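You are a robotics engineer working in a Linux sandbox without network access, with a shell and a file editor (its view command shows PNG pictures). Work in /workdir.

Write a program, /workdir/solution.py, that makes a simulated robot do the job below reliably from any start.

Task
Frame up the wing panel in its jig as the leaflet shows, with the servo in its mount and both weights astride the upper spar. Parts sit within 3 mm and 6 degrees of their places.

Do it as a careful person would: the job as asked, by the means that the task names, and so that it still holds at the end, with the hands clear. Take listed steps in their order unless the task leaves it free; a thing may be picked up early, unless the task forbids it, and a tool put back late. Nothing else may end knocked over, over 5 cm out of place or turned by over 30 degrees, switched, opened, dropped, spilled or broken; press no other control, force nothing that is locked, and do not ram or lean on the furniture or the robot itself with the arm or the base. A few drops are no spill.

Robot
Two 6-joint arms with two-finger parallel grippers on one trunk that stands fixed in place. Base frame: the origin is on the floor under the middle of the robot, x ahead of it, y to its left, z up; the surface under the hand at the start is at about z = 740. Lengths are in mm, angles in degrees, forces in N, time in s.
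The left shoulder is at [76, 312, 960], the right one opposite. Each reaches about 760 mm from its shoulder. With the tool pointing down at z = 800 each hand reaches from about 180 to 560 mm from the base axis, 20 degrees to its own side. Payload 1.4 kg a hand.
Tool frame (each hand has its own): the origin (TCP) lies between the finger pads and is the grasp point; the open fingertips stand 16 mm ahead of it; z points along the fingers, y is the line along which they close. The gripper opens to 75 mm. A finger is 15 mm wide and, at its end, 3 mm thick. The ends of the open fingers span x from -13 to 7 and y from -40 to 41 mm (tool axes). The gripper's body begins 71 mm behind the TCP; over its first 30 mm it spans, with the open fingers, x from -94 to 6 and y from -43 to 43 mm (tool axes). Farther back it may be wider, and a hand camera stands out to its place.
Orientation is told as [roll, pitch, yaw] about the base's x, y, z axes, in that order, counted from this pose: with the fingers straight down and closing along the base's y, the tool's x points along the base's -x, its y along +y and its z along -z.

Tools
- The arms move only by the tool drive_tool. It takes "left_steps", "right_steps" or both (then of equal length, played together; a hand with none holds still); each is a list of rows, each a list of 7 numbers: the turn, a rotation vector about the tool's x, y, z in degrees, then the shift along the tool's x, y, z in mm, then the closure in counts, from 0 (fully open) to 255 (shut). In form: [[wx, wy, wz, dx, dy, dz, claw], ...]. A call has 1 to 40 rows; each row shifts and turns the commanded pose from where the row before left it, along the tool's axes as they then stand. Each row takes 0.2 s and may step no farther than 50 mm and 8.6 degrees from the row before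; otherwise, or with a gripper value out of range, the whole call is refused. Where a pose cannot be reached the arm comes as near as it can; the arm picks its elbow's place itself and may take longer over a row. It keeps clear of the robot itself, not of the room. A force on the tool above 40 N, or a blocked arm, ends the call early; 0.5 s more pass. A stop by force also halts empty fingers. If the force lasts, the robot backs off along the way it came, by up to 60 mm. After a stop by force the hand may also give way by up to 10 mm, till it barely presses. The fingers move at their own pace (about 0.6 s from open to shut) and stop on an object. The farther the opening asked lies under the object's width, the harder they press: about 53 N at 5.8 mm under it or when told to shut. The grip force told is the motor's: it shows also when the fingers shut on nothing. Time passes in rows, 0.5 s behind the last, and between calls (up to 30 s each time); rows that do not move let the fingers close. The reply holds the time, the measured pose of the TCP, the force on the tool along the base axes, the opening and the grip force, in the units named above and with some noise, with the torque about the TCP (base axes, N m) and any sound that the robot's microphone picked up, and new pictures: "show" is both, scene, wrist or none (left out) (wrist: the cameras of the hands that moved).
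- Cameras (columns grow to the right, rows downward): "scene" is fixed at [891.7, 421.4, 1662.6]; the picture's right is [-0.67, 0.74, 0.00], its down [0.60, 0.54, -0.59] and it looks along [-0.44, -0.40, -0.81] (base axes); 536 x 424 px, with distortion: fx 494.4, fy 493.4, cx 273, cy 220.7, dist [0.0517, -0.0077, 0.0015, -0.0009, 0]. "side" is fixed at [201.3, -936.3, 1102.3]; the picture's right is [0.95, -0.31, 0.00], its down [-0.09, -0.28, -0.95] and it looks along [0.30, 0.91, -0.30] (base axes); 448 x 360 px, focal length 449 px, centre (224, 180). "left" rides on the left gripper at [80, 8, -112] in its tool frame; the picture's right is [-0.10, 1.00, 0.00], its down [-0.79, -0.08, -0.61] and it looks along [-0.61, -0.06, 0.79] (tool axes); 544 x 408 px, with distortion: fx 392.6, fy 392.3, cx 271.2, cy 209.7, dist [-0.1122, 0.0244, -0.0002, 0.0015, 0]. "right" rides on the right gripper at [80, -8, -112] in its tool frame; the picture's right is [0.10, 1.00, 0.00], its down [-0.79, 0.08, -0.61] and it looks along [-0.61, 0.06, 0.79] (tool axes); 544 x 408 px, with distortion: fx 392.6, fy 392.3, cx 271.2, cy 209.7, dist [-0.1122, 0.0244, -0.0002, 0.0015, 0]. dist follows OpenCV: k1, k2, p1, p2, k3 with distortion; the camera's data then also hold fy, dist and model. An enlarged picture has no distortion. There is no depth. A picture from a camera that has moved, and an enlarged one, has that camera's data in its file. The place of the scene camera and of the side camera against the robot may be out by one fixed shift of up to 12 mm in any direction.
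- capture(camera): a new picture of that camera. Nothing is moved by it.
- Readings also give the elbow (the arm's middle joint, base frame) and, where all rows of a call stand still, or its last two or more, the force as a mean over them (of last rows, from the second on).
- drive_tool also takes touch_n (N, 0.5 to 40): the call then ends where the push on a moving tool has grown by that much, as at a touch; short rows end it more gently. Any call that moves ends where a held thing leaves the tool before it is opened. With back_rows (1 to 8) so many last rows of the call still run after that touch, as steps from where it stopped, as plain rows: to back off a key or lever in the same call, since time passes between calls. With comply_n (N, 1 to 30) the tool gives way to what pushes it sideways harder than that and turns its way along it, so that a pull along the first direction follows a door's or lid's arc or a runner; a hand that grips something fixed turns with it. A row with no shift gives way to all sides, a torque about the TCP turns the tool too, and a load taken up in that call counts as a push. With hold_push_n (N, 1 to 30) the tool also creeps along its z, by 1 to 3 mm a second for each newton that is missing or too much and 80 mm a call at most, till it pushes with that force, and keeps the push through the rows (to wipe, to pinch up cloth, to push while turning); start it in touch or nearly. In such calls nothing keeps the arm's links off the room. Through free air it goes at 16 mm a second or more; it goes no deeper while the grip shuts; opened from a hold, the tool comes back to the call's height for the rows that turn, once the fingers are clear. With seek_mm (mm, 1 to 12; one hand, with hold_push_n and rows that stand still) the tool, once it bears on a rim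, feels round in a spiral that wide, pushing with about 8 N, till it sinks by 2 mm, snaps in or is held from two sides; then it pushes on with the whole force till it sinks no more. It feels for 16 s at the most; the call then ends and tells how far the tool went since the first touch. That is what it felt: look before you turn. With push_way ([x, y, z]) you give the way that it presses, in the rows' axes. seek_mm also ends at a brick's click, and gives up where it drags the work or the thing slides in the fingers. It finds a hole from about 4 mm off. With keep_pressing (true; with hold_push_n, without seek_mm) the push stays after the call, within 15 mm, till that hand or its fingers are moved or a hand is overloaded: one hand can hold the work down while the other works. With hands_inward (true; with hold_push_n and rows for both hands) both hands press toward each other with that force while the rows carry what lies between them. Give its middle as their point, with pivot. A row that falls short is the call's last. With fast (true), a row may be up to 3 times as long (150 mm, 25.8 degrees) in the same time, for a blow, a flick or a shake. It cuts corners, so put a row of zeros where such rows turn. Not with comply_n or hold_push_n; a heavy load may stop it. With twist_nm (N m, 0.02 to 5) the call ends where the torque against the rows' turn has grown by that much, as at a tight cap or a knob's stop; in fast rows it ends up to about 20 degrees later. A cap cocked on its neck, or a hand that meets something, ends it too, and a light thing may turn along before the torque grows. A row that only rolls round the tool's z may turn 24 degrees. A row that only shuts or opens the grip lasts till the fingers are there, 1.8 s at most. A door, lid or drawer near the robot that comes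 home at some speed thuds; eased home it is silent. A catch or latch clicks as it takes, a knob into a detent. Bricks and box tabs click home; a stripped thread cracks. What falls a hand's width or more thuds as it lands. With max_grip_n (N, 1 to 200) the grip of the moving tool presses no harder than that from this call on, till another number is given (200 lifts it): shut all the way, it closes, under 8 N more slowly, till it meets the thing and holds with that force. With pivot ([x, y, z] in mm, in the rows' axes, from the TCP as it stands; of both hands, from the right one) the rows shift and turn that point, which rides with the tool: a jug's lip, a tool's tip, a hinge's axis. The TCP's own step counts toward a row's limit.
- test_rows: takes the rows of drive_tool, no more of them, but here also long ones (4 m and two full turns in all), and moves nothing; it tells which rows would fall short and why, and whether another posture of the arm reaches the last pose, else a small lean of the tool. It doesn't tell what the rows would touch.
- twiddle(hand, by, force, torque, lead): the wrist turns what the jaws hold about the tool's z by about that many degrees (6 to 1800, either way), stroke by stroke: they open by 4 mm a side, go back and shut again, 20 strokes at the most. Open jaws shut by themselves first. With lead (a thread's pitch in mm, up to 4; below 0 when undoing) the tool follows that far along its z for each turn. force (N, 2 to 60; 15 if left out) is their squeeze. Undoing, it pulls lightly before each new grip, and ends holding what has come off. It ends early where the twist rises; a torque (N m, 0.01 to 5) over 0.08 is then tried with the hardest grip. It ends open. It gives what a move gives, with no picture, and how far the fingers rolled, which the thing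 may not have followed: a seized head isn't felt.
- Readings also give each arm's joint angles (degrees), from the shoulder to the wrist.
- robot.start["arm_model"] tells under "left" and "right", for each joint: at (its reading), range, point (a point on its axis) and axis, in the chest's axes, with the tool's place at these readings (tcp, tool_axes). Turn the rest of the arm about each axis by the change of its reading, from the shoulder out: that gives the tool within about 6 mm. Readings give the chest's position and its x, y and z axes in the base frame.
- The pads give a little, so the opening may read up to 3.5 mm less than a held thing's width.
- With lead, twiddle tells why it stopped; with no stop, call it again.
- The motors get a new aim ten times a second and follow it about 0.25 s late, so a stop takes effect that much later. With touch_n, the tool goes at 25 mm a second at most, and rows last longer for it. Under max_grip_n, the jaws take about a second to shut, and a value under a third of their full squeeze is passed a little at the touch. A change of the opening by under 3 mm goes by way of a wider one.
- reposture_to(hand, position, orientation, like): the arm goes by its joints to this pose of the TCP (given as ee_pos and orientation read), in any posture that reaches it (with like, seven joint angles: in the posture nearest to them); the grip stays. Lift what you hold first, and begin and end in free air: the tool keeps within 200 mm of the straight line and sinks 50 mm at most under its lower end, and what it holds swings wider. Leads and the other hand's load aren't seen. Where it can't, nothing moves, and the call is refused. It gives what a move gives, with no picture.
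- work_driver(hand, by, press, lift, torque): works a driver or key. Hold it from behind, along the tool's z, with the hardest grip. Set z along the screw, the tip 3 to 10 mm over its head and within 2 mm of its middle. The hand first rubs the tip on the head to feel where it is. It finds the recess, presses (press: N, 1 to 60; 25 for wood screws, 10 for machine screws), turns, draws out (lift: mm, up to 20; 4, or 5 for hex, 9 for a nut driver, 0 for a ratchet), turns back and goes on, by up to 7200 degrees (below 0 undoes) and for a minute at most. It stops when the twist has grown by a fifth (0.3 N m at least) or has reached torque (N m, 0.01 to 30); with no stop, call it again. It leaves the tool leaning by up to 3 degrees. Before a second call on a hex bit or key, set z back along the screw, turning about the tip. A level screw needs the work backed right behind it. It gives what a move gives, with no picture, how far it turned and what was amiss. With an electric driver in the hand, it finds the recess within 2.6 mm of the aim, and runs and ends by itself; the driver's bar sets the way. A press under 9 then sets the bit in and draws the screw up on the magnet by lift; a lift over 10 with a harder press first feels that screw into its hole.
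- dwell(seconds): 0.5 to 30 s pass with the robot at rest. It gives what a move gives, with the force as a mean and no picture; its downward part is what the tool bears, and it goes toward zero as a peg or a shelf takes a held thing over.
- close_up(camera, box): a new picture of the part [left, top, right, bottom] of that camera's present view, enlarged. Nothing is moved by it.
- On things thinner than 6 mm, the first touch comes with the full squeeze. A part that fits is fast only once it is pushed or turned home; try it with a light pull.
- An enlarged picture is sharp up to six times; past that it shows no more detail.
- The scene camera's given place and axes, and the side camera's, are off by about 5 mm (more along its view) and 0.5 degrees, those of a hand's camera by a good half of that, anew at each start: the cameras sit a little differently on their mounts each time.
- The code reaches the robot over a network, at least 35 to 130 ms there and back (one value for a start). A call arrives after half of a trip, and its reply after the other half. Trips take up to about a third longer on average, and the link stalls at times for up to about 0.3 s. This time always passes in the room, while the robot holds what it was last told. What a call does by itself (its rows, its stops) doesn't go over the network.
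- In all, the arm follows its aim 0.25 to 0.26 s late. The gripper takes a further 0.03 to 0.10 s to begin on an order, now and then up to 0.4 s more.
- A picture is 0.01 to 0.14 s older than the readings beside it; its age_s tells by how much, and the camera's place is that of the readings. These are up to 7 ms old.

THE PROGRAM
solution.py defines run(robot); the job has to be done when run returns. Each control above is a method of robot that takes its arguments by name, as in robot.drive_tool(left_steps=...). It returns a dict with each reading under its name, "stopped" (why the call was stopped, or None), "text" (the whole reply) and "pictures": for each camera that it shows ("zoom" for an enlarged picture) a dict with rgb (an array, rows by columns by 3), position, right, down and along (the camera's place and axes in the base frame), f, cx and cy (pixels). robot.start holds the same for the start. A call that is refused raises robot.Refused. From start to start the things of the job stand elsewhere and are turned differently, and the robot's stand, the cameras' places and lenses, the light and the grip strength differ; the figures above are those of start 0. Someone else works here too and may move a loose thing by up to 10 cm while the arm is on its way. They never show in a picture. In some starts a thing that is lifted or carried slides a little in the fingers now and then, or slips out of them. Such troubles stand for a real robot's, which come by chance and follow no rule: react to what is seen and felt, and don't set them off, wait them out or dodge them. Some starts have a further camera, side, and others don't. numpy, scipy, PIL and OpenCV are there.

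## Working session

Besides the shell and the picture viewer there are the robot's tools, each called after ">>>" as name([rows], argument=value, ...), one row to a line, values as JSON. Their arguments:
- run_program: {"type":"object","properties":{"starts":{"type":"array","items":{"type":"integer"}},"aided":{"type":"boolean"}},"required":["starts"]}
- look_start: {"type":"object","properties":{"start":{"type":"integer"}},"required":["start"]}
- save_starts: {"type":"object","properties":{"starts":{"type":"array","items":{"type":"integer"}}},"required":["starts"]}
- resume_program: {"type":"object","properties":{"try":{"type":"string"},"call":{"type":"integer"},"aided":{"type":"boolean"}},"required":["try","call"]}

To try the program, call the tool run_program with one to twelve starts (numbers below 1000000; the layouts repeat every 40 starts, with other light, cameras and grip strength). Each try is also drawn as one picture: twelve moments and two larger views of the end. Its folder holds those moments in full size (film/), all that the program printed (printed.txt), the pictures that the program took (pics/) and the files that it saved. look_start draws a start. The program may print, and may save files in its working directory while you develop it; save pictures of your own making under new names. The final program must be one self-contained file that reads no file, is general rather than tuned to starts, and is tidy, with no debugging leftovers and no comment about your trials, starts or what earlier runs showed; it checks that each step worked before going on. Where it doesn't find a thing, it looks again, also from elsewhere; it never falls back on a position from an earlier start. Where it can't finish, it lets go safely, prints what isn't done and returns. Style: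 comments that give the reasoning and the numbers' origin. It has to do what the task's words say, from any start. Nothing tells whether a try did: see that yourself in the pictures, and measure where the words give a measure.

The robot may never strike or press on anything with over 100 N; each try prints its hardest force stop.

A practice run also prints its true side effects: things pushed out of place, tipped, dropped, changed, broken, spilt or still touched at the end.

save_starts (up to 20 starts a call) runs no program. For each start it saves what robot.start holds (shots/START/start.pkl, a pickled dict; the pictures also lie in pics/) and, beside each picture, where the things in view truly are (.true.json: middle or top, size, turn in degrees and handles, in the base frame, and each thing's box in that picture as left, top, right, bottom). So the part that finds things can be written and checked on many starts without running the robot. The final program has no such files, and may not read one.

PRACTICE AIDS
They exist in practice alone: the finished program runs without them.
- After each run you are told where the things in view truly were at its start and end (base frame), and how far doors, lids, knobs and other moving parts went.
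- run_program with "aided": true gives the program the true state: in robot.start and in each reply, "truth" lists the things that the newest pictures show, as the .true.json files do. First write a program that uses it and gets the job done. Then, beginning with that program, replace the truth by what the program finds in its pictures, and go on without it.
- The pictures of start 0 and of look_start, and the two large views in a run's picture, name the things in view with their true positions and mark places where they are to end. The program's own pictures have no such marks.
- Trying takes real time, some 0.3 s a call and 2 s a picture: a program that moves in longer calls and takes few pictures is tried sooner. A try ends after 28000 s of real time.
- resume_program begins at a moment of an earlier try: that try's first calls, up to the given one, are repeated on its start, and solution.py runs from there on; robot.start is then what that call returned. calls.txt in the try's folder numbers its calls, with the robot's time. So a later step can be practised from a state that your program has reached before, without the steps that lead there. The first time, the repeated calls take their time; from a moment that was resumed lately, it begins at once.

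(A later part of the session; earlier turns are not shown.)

```bash
cd /workdir; cat src/20_vision* src/30_models*
```

```text
# ======================================================================================
# Seeing.  Every thing is a polyhedron.  It is drawn at its expected pose, the picture is
# searched across each drawn edge for a step of the expected colours, and the pose is
# moved until drawn and found edges agree.
# ======================================================================================

# Per paint: warmth = log(red / blue) and log brightness of a face turned upward.  Only
# their differences across an edge are used, so exposure and colour cast drop out.
PAINTS = dict(unknown=(0., 0.), plate=(-.15, -.45), mat=(-.05, -.1), blue=(-.9, -.45), spruce=(.6, .2),
              balsa=(.4, .35), brown=(.85, -.4), orange=(1.4, -.2), red=(1.2, -.45), brass=(1.2, .1),
              black=(0., -1.3), white=(0., .35), robot=(0., -1.4))
PAINT = {name: i for i, name in enumerate(PAINTS)}
PAINT_LOOK = np.array(list(PAINTS.values()))


class Solid:
    """Corners, faces (corner lists, anticlockwise from outside) and a paint for each face."""

    rounding = 0.                          # mm by which rounded edges draw its outline in
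    gloss = 0.                             # what an edge of unexpected colours counts for: faces may mirror the lamps

    def __init__(self, corners, faces, paints):
        self.corners, self.faces, self.paints = np.array(corners, float), faces, np.array(paints)
        normals, edges, waiting = [], [], {}
        for i, face in enumerate(faces):
            p = self.corners[face]
            n = np.cross(p - p[0], np.roll(p, -1, 0) - p[0]).sum(0)
            normals.append(n / max(np.linalg.norm(n), 1e-9))
            for a, b in zip(face, face[1:] + face[:1]):
                if (b, a) in waiting:
                    edges.append((a, b, i, waiting.pop((b, a))))
                else:
                    waiting[a, b] = i
        self.normals, self.edges = np.array(normals), np.array(edges)
        self.anchors = self.corners[[face[0] for face in faces]]
        longest = max(map(len, faces))
        self.padded = np.array([face + face[:1] * (longest - len(face)) for face in faces])

    def edge_points(self, spacing):
        return np.vstack([np.linspace(a, b, int(np.linalg.norm(b - a) / spacing) + 2)
                          for a, b in self.corners[self.edges[:, :2]]])


def prism(outline, axis, low, high, paint):
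    """An outline in the two other axes (in x, y, z order), drawn out along the given axis."""
    outline = np.array(outline, float)
    x, y = outline.T
    if (x @ np.roll(y, -1) > y @ np.roll(x, -1)) == (axis == 1):
        outline = outline[::-1]
    n = len(outline)
    corners = np.vstack([np.insert(outline, axis, end, 1) for end in (low, high)])
    faces = [list(range(n))[::-1], list(range(n, 2 * n))]
    faces += [[i, (i + 1) % n, (i + 1) % n + n, i + n] for i in range(n)]
    return Solid(corners, faces, [PAINT[paint]] * len(faces))


def loft(rings, paint):
    """A solid through a row of outlines that have the same number of corners."""
    n, corners = len(rings[0]), np.vstack(rings)
    faces = [list(range(n))[::-1], list(range(len(corners) - n, len(corners)))]
    faces += [[k + i, k + (i + 1) % n, k + (i + 1) % n + n, k + i + n]
              for k in range(0, len(corners) - n, n) for i in range(n)]
    solid = Solid(corners, faces, [PAINT[paint]] * len(faces))
    outward = solid.normals[0] @ (corners[0] - corners.mean(0)) > 0
    return solid if outward else Solid(corners, [face[::-1] for face in faces], solid.paints)


def box(x, y, z, paint):
    return prism([(x[0], y[0]), (x[1], y[0]), (x[1], y[1]), (x[0], y[1])], 2, *z, paint)


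def union(solids):
    corners, faces, paints = [], [], []
    for s in solids:
        faces += [[i + len(corners) for i in face] for face in s.faces]
        corners += list(s.corners)
        paints += list(s.paints)
    return Solid(corners, faces, paints)


def moved(solid, T):
    return Solid(apply(T, solid.corners), solid.faces, solid.paints)


class View:
    """An enlarged picture (those have no distortion) with its camera's data."""

    def __init__(self, picture):
        self.rgb = picture['rgb'].astype(np.float32)
        self.f, self.centre = picture['f'], np.array([picture['cx'], picture['cy']])
        self.height, self.width = self.rgb.shape[:2]
        axes = np.array([picture['right'], picture['down'], picture['along']]).T
        self.told = pose(Rotation.from_matrix(axes).as_matrix(), picture['position'])
        self.smooth = cv2.GaussianBlur(self.rgb, (0, 0), .7)
        self.white = max(np.percentile(self.smooth[::2, ::2].max(2), 99.8), 200)      # the level of glare

    def resized(self, size, scale, middle):
        """A blank square view that is scaled about a pixel of this one."""
        cx, cy = (self.centre - middle) * scale + size // 2
        return View(dict(rgb=np.zeros((size, size, 3)), f=self.f * scale, cx=cx, cy=cy, position=self.told[:3, 3],
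                         right=self.told[:3, 0], down=self.told[:3, 1], along=self.told[:3, 2]))

    def project(self, points):
        """Pixels of points in the camera's frame."""
        return points[..., :2] / np.maximum(points[..., 2:], 1e-3) * self.f + self.centre

    def rays(self, pixels):
        flat = (np.asarray(pixels, float) - self.centre) / self.f
        return np.concatenate([flat, np.ones_like(flat[..., :1])], -1)

    def hues(self):
        """log(red / green), log(blue / green) and brightness, with the grey surroundings made neutral."""
        rgb = self.smooth + 12
        hues = np.log(rgb[..., ::2] / rgb[..., 1:2])
        some, grey = hues[::4, ::4][rgb[::4, ::4, 1] > 70], np.zeros(2)
        for _ in range(4):
            weight = np.exp(-((some - grey) ** 2).sum(1) / .03)
            grey = weight @ some / (weight.sum() + 1e-9)
        return hues[..., 0] - grey[0], hues[..., 1] - grey[1], self.smooth.mean(2)

    def colours(self, pixels):
        pixels = pixels.astype(np.float32)
        return cv2.remap(self.smooth, pixels[..., 0], pixels[..., 1], cv2.INTER_CUBIC,
                         borderMode=cv2.BORDER_REPLICATE)


def warmth_and_light(rgb):
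    rgb = np.maximum(rgb, 0) + 12          # the offset keeps the grain of dark pixels out
    return np.stack([np.log(rgb[..., 0] / rgb[..., 2]), np.log(rgb.mean(-1))], -1)


def clip_near(p, near=15.):
    """The part of a polygon that lies in front of the camera."""
    kept = []
    for a, b in zip(p, np.roll(p, -1, 0)):
        if a[2] >= near:
            kept.append(a)
        if (a[2] >= near) != (b[2] >= near):
            kept.append(a + (b - a) * (near - a[2]) / (b[2] - a[2]))
    return np.array(kept)


class Drawing:
    """Depth-buffer drawing of (solid, pose in the camera's frame) pairs, over a backdrop if one is given."""

    def __init__(self, view, things, up, backdrop=None):
        shape, self.view, self.up = (view.height, view.width), view, up
        if backdrop is None:
            self.nearness, self.face = np.zeros(shape, np.float32), np.zeros(shape, np.int32)     # nearness: 1 / depth
            looks, paints = [np.zeros((1, 2))], [[PAINT['unknown']]]
        else:
            self.nearness, self.face = backdrop.nearness.copy(), backdrop.face.copy()
            looks, paints = [backdrop.looks], [backdrop.paints]
        columns = ((np.arange(view.width) - view.centre[0]) / view.f).astype(np.float32)
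        rows = ((np.arange(view.height) - view.centre[1]) / view.f).astype(np.float32)[:, None]
        first = self.first = len(looks[0])      # faces from this number on are not the backdrop's
        for solid, T in things:
            corners, normals = apply(T, solid.corners), solid.normals @ T[:3, :3].T
            offsets = (apply(T, solid.anchors) * normals).sum(1)
            pixels = view.project(corners)
            spans = pixels[solid.padded]
            in_view = (spans.max(1) > 0).all(1) & (spans.min(1) < shape[::-1]).all(1)
            for i in np.flatnonzero((offsets < -1e-3) & in_view):
                face = solid.faces[i]
                outline = pixels[face]
                if corners[face, 2].min() < 15:
                    cut = clip_near(corners[face])
                    if len(cut) < 3:
                        continue
                    outline = view.project(cut)
                x0, y0 = np.maximum(outline.min(0), 0).astype(int)
                x1, y1 = np.minimum(outline.max(0) + 2, shape[::-1]).astype(int)
                if x1 <= x0 or y1 <= y0:
                    continue
                inside = np.zeros((y1 - y0, x1 - x0), np.uint8)
                cv2.fillPoly(inside, [np.round((outline - (x0, y0)) * 8).astype(np.int32)], 1, shift=3)
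                a, b, c = normals[i] / offsets[i]
                nearness = np.minimum(a * columns[x0:x1] + (b * rows[y0:y1] + c),
                                      1 / max(corners[face, 2].min(), 15))
                front = (inside > 0) & (nearness > self.nearness[y0:y1, x0:x1])
                self.nearness[y0:y1, x0:x1][front] = nearness[front]
                self.face[y0:y1, x0:x1][front] = first + i
            look = PAINT_LOOK[solid.paints].copy()
            look[:, 1] -= .55 * (1 - np.maximum(normals @ up, 0))     # upright faces get less light
            looks.append(look)
            paints.append(solid.paints)
            first += len(look)
        self.looks, self.paints = np.concatenate(looks), np.concatenate(paints)
        self.paint = self.paints[self.face]


class Edges:
    """Points on a solid's visible edges, each with the colour steps found across it."""

    CANDIDATES = 3

    def __init__(self, view, drawing, solid, T, reach=0, spacing=5, margin=5):
        self.view, self.T = view, T
        self.sample(view, drawing, solid, T, spacing, margin)
        if reach and len(self.points):
            self.search(view, int(np.ceil(reach)), solid.gloss)
            self.offset += (self.outward * solid.rounding * view.f / self.points[:, 2])[:, None]

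    def sample(self, view, drawing, solid, T, spacing, margin):
        corners, normals = apply(T, solid.corners), solid.normals @ T[:3, :3].T
        facing = (apply(T, solid.anchors) * normals).sum(1) < 0
        e = solid.edges[facing[solid.edges[:, 2]] | facing[solid.edges[:, 3]]]
        a, b = corners[e[:, 0]], corners[e[:, 1]]
        depth = np.maximum((a[:, 2] + b[:, 2]) / 2, 60)
        length = np.minimum(np.linalg.norm(b - a, axis=1) * view.f / depth,
                            np.linalg.norm(view.project(b) - view.project(a), axis=1))
        count = np.where(length > 4, np.maximum(length // spacing, 1), 0).astype(int)
        which = np.repeat(np.arange(len(e)), count)
        share = (np.arange(len(which)) - np.repeat(np.cumsum(count) - count, count) + 1) / (count[which] + 1)
        points = a[which] + (b - a)[which] * share[:, None]
        pixels = view.project(points)
        along = view.project(points + (b - a)[which] * 1e-3) - pixels
        along /= np.maximum(np.linalg.norm(along, axis=1, keepdims=True), 1e-12)
        across = along[:, ::-1] * (-1, 1)
        keep = (points[:, 2] > 20) & (pixels > 5).all(1) & (pixels < (view.width - 6, view.height - 6)).all(1)
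        keep = np.flatnonzero(keep)
        sides = [tuple(np.round(pixels[keep] + across[keep] * s).astype(int).T[::-1]) for s in (-1.8, 0, 1.8)]
        in_front = 1 / np.maximum(drawing.nearness[sides[1]], 1e-9) > points[keep, 2] * (1 - 4 / view.f) - .5
        by_robot = grown(drawing.paint == PAINT['robot'], margin)
        step = drawing.looks[drawing.face[sides[2]]] - drawing.looks[drawing.face[sides[0]]]
        step /= (.25, .6)                  # how much each of the two varies within one paint
        good = in_front & (np.linalg.norm(step, axis=1) > .75) & ~by_robot[sides[1]]
        keep = keep[good]
        own = [(drawing.face[side] >= drawing.first) * 1. for side in sides[::2]]
        self.step, self.edge, self.outward = step[good], which[keep], (own[0] - own[1])[good]
        self.points, self.pixels, self.across = points[keep], pixels[keep], across[keep]

    def search(self, view, reach, gloss):
        def contrast(change):
            return np.hypot(1.5 * (change[..., 0] - change[..., 2]), .7 * change.mean(2))

        offsets = np.arange(-reach - 3, reach + 4)
        line = self.pixels[:, None] + self.across[:, None] * offsets[:, None]
        sideways = self.across[:, None, ::-1] * (-1, 1)
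        lines = [view.colours(line + sideways * s) for s in (-1.2, 0, 1.2)]
        rgb = sum(lines) / 3
        look = warmth_and_light(rgb) / (.25, .6)
        found = look[:, 5:-1] - look[:, 1:-5]
        match = (found * self.step[:, None]).sum(2) / (self.step ** 2).sum(1)[:, None]
        blown = np.clip((rgb.max(2) / view.white - .9) / .06, 0, 1)      # glare takes the warmth out of pale wood
        match += .5 * np.maximum((blown[:, 5:-1] - blown[:, 1:-5]) * np.clip(2 * self.step[:, 1:], -1, 1), 0)
        strength = contrast(rgb[:, 3:-1] - rgb[:, 1:-3])
        before, here, after = strength[:, :-2], strength[:, 1:-1], strength[:, 2:]
        inside = ((line[:, 3:-3] > 2) & (line[:, 3:-3] < (view.width - 3, view.height - 3))).all(2)
        expected = np.clip((match - .15) / .4, 0, 1) * np.clip(here / 14, 0, 1)
        parallel = np.clip((here - 2 * contrast(lines[2] - lines[0])[:, 3:-3] - 6) / 12, 0, 1)
        score = ((here >= before) & (here > after) & inside) * np.maximum(expected, gloss * parallel)
        peak = offsets[3:-3] + .5 * (before - after) / np.minimum(before - 2 * here + after, -1e-6)
        best = np.argsort(-score + 1e-3 * abs(offsets[3:-3]), 1)[:, :self.CANDIDATES]
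        self.score = np.take_along_axis(score, best, 1)
        self.offset = np.where(self.score > 0, np.take_along_axis(peak, best, 1), 1e3)

    def jacobian(self):
        """Pixels across each edge for a twist of the solid in its own frame."""
        p, n = self.points, self.across
        g = np.c_[n, -(n * p[:, :2]).sum(1) / p[:, 2]] * (self.view.f / p[:, 2:])
        return np.c_[np.cross(p, g), g] @ adjoint(self.T)

    def noise(self, found):
        """Covariance (pixels) of the found offsets.

        Errors along one edge go together, most of all where a corner is rounded between two faces.
        Bright faces bleed into dark ones, and the model may be a little too thick or thin: without
        these two, a thin part's width would pass for its distance.
        """
        edge, outward, darkward = self.edge[found], self.outward[found], np.sign(self.step[found, 1])
        per_mm = self.view.f / self.points[found, 2]
        along_edge = np.hypot(.2, np.where(outward == 0, .25, .06) * per_mm)
        return (.45 ** 2 * np.eye(len(edge)) + np.outer(along_edge, along_edge) * (edge == edge[:, None])
                + .25 ** 2 * np.outer(darkward, darkward) + .08 ** 2 * np.outer(outward * per_mm, outward * per_mm))

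    def weigh(self, moves, blur):
        """For expected moves across the edges: each point's weight, found offset and likelihood."""
        near = self.score * np.exp(-.5 * np.minimum(((self.offset - moves[..., None]) / blur) ** 2, 60))
        total = near.sum(-1)
        offset = (near * self.offset).sum(-1) / np.maximum(total, 1e-12)
        return total / (total + .15), offset, np.log1p(near.max(-1) / .15)


class Sighting:
    """A fitted pose, the covariance of its twist, and the share and count of edge points found."""

    def __init__(self, T, cov, share=0., count=0, information=None):
        self.T, self.cov, self.share, self.count = T, cov, share, count
        self.information = np.zeros((6, 6)) if information is None else information

    def good(self, share=.5, count=25):
        return self.share >= share and self.count >= count

    def merit(self, miss=1):
        """Edge points found, less so much for each one missed."""
        return self.count * (1 + miss - miss / max(self.share, .05))


def track(backdrop, solid, T, cov):
    """Fits the pose (in the camera's frame) of a solid expected at T with twist covariance cov.

    The backdrop is the drawing of all else that is in view.
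    """
    view, expected, stiffness, reach = backdrop.view, T, np.linalg.inv(cov), None
    result = Sighting(T, cov)
    for stage in range(3):
        drawing = Drawing(view, [(solid, T)], backdrop.up, backdrop)
        if reach is None:
            edges = Edges(view, drawing, solid, T)
            if len(edges.points) < 8:
                return result
            J = edges.jacobian()
            reach = np.clip(2.8 * np.sqrt(np.percentile(((J @ cov) * J).sum(1), 90)), 4, 45)
        edges = Edges(view, drawing, solid, T, reach)
        if len(edges.points) < 8:
            return result
        J, prior = edges.jacobian(), to_twist(inv(T) @ expected)
        # While it searches, all the points together count as 60 independent ones at most.
        worth = min(.5, 60 / len(J))
        twists = np.zeros((1, 6))
        if reach > 5:                      # a wide search has false minima: start from many poses
            draws = np.random.default_rng(0).normal(size=(int(4 * reach), 6))
            twists = np.vstack([twists, draws @ np.linalg.cholesky(cov).T * (1.2 if stage == 0 else .1)])
        pairs = (J[:, :, None] * J[:, None]).reshape(-1, 36)
        for blur in np.geomspace(np.clip(reach / 4, 1.5, 7), .7, 9):
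            weight, offset, fit = edges.weigh(twists @ J.T, blur)
            weight = weight * worth / (.6 * blur) ** 2
            information = (weight @ pairs).reshape(-1, 6, 6)
            twists = np.linalg.solve(information + stiffness,
                                     ((weight * offset) @ J + stiffness @ prior)[..., None])[..., 0]
            if len(twists) > 8:
                merit = fit.sum(1) * worth - .5 * (((twists - prior) @ stiffness) * (twists - prior)).sum(1)
                twists = twists[np.argsort(-merit)[:max(8, int(.6 * len(twists)))]]
        weight, offset, fit = edges.weigh(twists @ J.T, 1.)
        merit = fit.sum(1) * worth - .5 * (((twists - prior) @ stiffness) * (twists - prior)).sum(1)
        best = np.argmax(merit)
        found = weight[best] > .5
        trust = np.linalg.solve(edges.noise(found), J[found]).T
        information = trust @ J[found]
        twist = np.linalg.solve(information + stiffness, trust @ offset[best, found] + stiffness @ prior)
        T, move = T @ from_twist(twist), abs(J @ twist).max()
        result = Sighting(T, np.linalg.inv(information + stiffness), found.mean(), found.sum(), information)
        result.edges, result.found = edges, found
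        if move < 1.5:
            break
        reach = np.clip(move / 3, 4, 8)
    return result


def grown(mask, pixels):
    return cv2.dilate(mask.astype(np.uint8), np.ones((2 * pixels + 1, 2 * pixels + 1))) > 0


def blobs(mask, smallest):
    """The pixels (column, row) of each connected patch of a mask."""
    count, labels, stats, _ = cv2.connectedComponentsWithStats(mask.astype(np.uint8))
    return [np.argwhere(labels == i)[:, ::-1] for i in range(1, count) if stats[i, cv2.CC_STAT_AREA] >= smallest]


def edge_maps(look):
    """For each of 8 directions, how clearly the (warmth, light) picture steps that way at each pixel."""
    dx, dy = (cv2.Sobel((look / (.25, .6)).astype(np.float32), -1, *way) / 4 for way in ((1, 0), (0, 1)))
    doubled = ((dx + 1j * dy) ** 2).sum(2)      # doubling the angle drops the step's sign
    size = np.sqrt(abs(doubled))
    return np.array([np.clip(size / .6, 0, 1) * np.maximum(np.cos(np.angle(doubled) - k * np.pi / 4), 0) ** 2
                     for k in range(8)], np.float32)


def sweep(backdrop, solid, poses, coloured):
    """Slides the solid across the picture from each of some poses that share a middle: a coarse but wide search.

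    Gives (score, pose) pairs.  Edges count unless the backdrop explains them, and so do coloured pixels inside.
    """
    view, middle = backdrop.view, apply(poses[0], (solid.corners.min(0) + solid.corners.max(0)) / 2)
    half, reach, per_mm = 40, 45, 1.3      # pixels of the reduced picture: room for the solid, and for sliding it
    scale, centre, size = per_mm * middle[2] / view.f, view.project(middle), 2 * (half + reach) + 1

    def reduced(image):
        image = cv2.GaussianBlur(image.astype(np.float32), (0, 0), .4 / scale)
        return cv2.warpAffine(image, np.c_[np.eye(2) * scale, half + reach - centre * scale], (size, size),
                              borderMode=cv2.BORDER_REPLICATE)

    seen, known = edge_maps(warmth_and_light(reduced(view.rgb))), edge_maps(reduced(backdrop.looks[backdrop.face]))
    maps = [cv2.GaussianBlur(cv2.dilate(new * (1 - .7 * cv2.dilate(old, np.ones((7, 7)))), np.ones((3, 3))), (0, 0), .8)
            for new, old in zip(seen, known)]
    windows = np.lib.stride_tricks.sliding_window_view(np.array(maps + [reduced(coloured)]), (2 * reach + 1,) * 2, (1, 2))
    small, scored = view.resized(2 * half + 1, scale, centre), []
    for T in poses:
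        drawing = Drawing(small, [(solid, T)], backdrop.up)
        edges = Edges(small, drawing, solid, T, spacing=3)
        way = np.round(np.arctan2(edges.across[:, 1], edges.across[:, 0]) / np.pi * 8).astype(int) % 8
        column, row = edges.pixels.round().astype(int).T
        score = (windows[way, row, column] - .55).sum(0)
        row, column = 5 * np.array(np.nonzero(drawing.face[::5, ::5]))
        score += .5 * (windows[8, row, column] - .3).sum(0)
        best = np.array(np.unravel_index(score.argmax(), score.shape)[::-1]) - reach
        scored.append((score.max(), shifted(T, np.r_[best / per_mm, 0])))
    return scored


def match_spots(view, spots, points, T, cov):
    """Poses, best first, that lay a solid's points over spots in the picture: a coarse but wide search."""
    stiffness, blur = np.linalg.inv(cov), 7 * view.f / apply(T, points.mean(0))[2]     # 7 mm in pixels

    def pair(P, blur):
        misses = spots[:, None] - view.project(apply(P, points))
        nearest = (misses ** 2).sum(2).argmin(1)
        misses = misses[np.arange(len(spots)), nearest]
        return nearest, misses, np.exp(-.5 * (misses ** 2).sum(1) / blur ** 2)

    draws = np.random.default_rng(0).normal(size=(1500, 6)) @ np.linalg.cholesky(cov).T
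    starts = sorted((T @ from_twist(t) for t in draws), key=lambda P: -pair(P, 1.5 * blur)[2].sum())
    found = []
    for P in starts[:60]:
        for width in blur * np.geomspace(1.5, .5, 7):
            nearest, misses, weight = pair(P, width)
            p = apply(P, points[nearest])
            J = []
            for n in np.eye(2):
                g = np.c_[np.tile(n, (len(p), 1)), -(p[:, :2] @ n) / p[:, 2]] * (view.f / p[:, 2:])
                J.append(np.c_[np.cross(p, g), g] @ adjoint(P))
            J, weight, prior = np.vstack(J), np.tile(weight, 2) / width ** 2, to_twist(inv(P) @ T)
            P = P @ from_twist(np.linalg.solve((J.T * weight) @ J + stiffness,
                                               (J.T * weight) @ misses.T.ravel() + stiffness @ prior))
        found.append((pair(P, blur / 2)[2].sum() - .1 * prior @ stiffness @ prior, P))
    distinct = []
    for _, P in sorted(found, key=lambda item: -item[0]):
        if all(gap(P, other)[0] > 15 for other in distinct):
            distinct.append(P)
    return distinct[:3]
# ======================================================================================
# Models, measured from close-ups.  The jig's frame has its origin on the plate under the
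# middle of the fifth rib, x along the chord toward the trailing edge, y toward the root.
# Each part is drawn as it lies in the finished panel, with its origin on its underside.
# ======================================================================================

SLOTS = 152 - 38. * np.arange(9)         # y of the nine ribs, from the root
SPAR_X, CARBON_X = -25., (-55., 32.)
MAT_Z, TABLE_Z = -14., -26.
TABLE_X, TABLE_Y = (-240., 175.), (-680., 640.)      # up to the leaflet, and to the wall at the root end
RACK_X, RACK_SLOTS = 35., 201 + 28. * np.arange(9)     # the rack for ribs, on the mat beyond the root
LANE_X, LANE_Z, LANES = -35., -2., (-222., -259., -296., -333., -370., -414.)      # the rack for strips
HALF_SPAN, FENCE_TOP = 156., 26.


def clip(middle, inner, height):
    """The outlines of a clip's two jaws; their chamfers take a part that is up to 1.6 mm off."""
    jaw = (inner, 0), (inner + 5, 0), (inner + 5, height), (inner + 1.2, height), (inner, height - 2.5)
    return [[(middle + s * across, z) for across, z in jaw] for s in (-1, 1)]


def rib_clips(y, paint):
    return [prism(jaw, 0, x - 6, x + 6, paint) for jaw in clip(y, 2.4, 7.6) for x in (-43, 55)]


def jig_solid():
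    """The jig and the two racks that are fixed beside it."""
    pieces = [box((-102, 122), (-175, 175), (MAT_Z, 0), 'plate'), box((-90, 110), (164.7, 172), (0, .1), 'red')]
    pieces += [jaw for y in SLOTS for jaw in rib_clips(y, 'blue')]
    pieces += [prism(jaw, 1, y - 6, y + 6, 'blue') for jaw in clip(SPAR_X, 4.4, 5.5) for y in (133, -95)]
    for s in (-1, 1):
        pieces += [box(x, (95 * s - 12, 95 * s + 12), (0, 6), 'blue') for x in ((-93.8, -87.8), (101.8, 107.8))]
        fence = (156.8, 0), (164.7, 0), (164.7, FENCE_TOP), (158.9, FENCE_TOP), (156.8, 19)
        pieces.append(prism([(s * y, z) for y, z in fence], 0, -90, 110, 'spruce'))
        pieces.append(box((LANE_X + 100 * s - 6, LANE_X + 100 * s + 6), (-434, -205), (MAT_Z, LANE_Z), 'spruce'))
    pieces += [moved(jaw, at(RACK_X, 0, MAT_Z)) for y in RACK_SLOTS for jaw in rib_clips(y, 'spruce')]
    return union(pieces)


def mat_solid():
    mat = box((-200, 130), (-440, 450), (TABLE_Z, MAT_Z), 'brown')
    mat.paints[1] = PAINT['mat']
    return mat


RIB_TOP = np.array([(-75, 12.8), (-67, 18.7), (-58.4, 21.7), (-51.6, 24.3), (-40, 27.1), (-29.4, 27.6),
                    (-20.6, 27.6), (-5, 27), (15, 23.7), (28.6, 20.4), (35.4, 18.8), (75, 7.8)])
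NOTCH_FLOORS = {CARBON_X[0]: 17.2, SPAR_X: 20., CARBON_X[1]: 13.7}
RECESS_X, RECESS_FLOOR = 5., 18.         # the orange ribs' seat for the mount


def rib_height(x):
    return np.interp(x, *RIB_TOP.T)


def rib_solid(paint):
    """Every notch is 0.8 mm wider than what goes into it."""
    cuts = [(x, 4.4 if x == SPAR_X else 3.4, floor) for x, floor in NOTCH_FLOORS.items()]
    cuts += [(RECESS_X, 16.4, RECESS_FLOOR)] * (paint == 'orange')
    pieces = [[(x, z)] for x, z in RIB_TOP if all(abs(x - middle) > half + .1 for middle, half, _ in cuts)]
    for middle, half, floor in cuts:
        a, b = middle - half, middle + half
        pieces.append([(a, rib_height(a)), (a, floor), (b, floor), (b, rib_height(b))])
    under = [(75, 0), (SPAR_X + 4.4, 0), (SPAR_X + 4.4, 8.3), (SPAR_X - 4.4, 8.3), (SPAR_X - 4.4, 0), (-75, 0)]
    return prism(sum(sorted(pieces), []) + under, 1, -2, 2, paint)


def strip(outline, paint):
    return prism(outline, 1, -HALF_SPAN, HALF_SPAN, paint)


def mount_solid():
    """A flange 32 x 42 x 3 on a body 32 x 33 x 8, with a hole 12.8 x 23.8."""
    side = [(-16.5, 0), (16.5, 0), (16.5, 8), (21, 8), (21, 11), (-21, 11), (-21, 8), (-16.5, 8)]
    end = [(11.9, 0), (16.5, 0), (16.5, 8), (21, 8), (21, 11), (11.9, 11)]
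    return union([prism(side, 0, *x, 'red') for x in ((-16, -6.4), (6.4, 16))]
                 + [prism([(s * y, z) for y, z in end], 0, -6.4, 6.4, 'red') for s in (-1, 1)])


def servo_solid():
    """Body, two tabs, the label, and the hub toward -y with its white horn."""
    hub = [(5.5 * np.cos(a), 5.5 * np.sin(a) - 5.7) for a in np.arange(12) * 30 * DEG]
    return union([box((-6, 6), (-11.5, 11.5), (0, 22.3), 'black'), prism(hub, 2, 22.3, 25.5, 'black'),
                  box((-2, 2), (-8.1, 7.1), (25.5, 26.8), 'white'),
                  box((-6.05, -6), (-9.2, 9.2), (4, 10), 'spruce')]
                 + [box((-6, 6), y, (15.3, 16.8), 'black') for y in ((-16, -11.5), (11.5, 16))])


def weight_solid():
    outline = (-18, 0), (-5, 0), (-5, 10), (5, 10), (5, 0), (18, 0), (18, 26), (-18, 26)
    return prism(outline, 1, -13, 13, 'brass')


def fingers_solid(opening, paint='robot'):
    """The two fingers in the tool's frame: z, x from and to, and thickness, from the tip back."""
    rings = (16, -8, 5, 2.9), (-15.5, -29.5, 8.5, 6.1), (-57, -47, 9, 23)
    return union([loft([[(x, s * (opening / 2 + y), z) for x, y in ((b, 0), (b, t), (a, .8 * t), (a, 0))]
                        for z, a, b, t in rings], paint) for s in (-1, 1)])


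JIG, MAT = jig_solid(), mat_solid()
CLIPS = np.array([(x, y + s, 5) for y in SLOTS for x in (-43, 55) for s in (-5, 5)]
                 + [(SPAR_X + s, y, 4) for y in (133, -95) for s in (-7, 7)]
                 + [(x, y, 4) for x in (-91, 105) for y in (-95, 95)])      # middles of the blue pieces
CHEST_FRONT, CHEST_TOP = 155., 893.      # the plate that bears the shoulders, in the base frame
CHEST = box((-100, CHEST_FRONT + 15), (-465, 465), (825, CHEST_TOP + 5), 'robot')
WRIST = union([box((-50, 12), (-72, 72), (-100, -56), 'robot'), box((-105, -50), (-50, 50), (-100, -62), 'robot'),
               box((-80, -8), (-36, 36), (-270, -100), 'robot')])
FINGERTIP = at(-1.5, 0, 16)              # the middle of the fingers' ends in the tool's frame
FINGER_POINTS = fingers_solid(1e-3).edge_points(1.5)
BODY_POINTS = union([WRIST, box((70, 106), (-22, 22), (-141, -105), 'robot')]).edge_points(25)     # with the camera
HAND_OUTLINE = np.vstack([fingers_solid(40).corners, BODY_POINTS])
```

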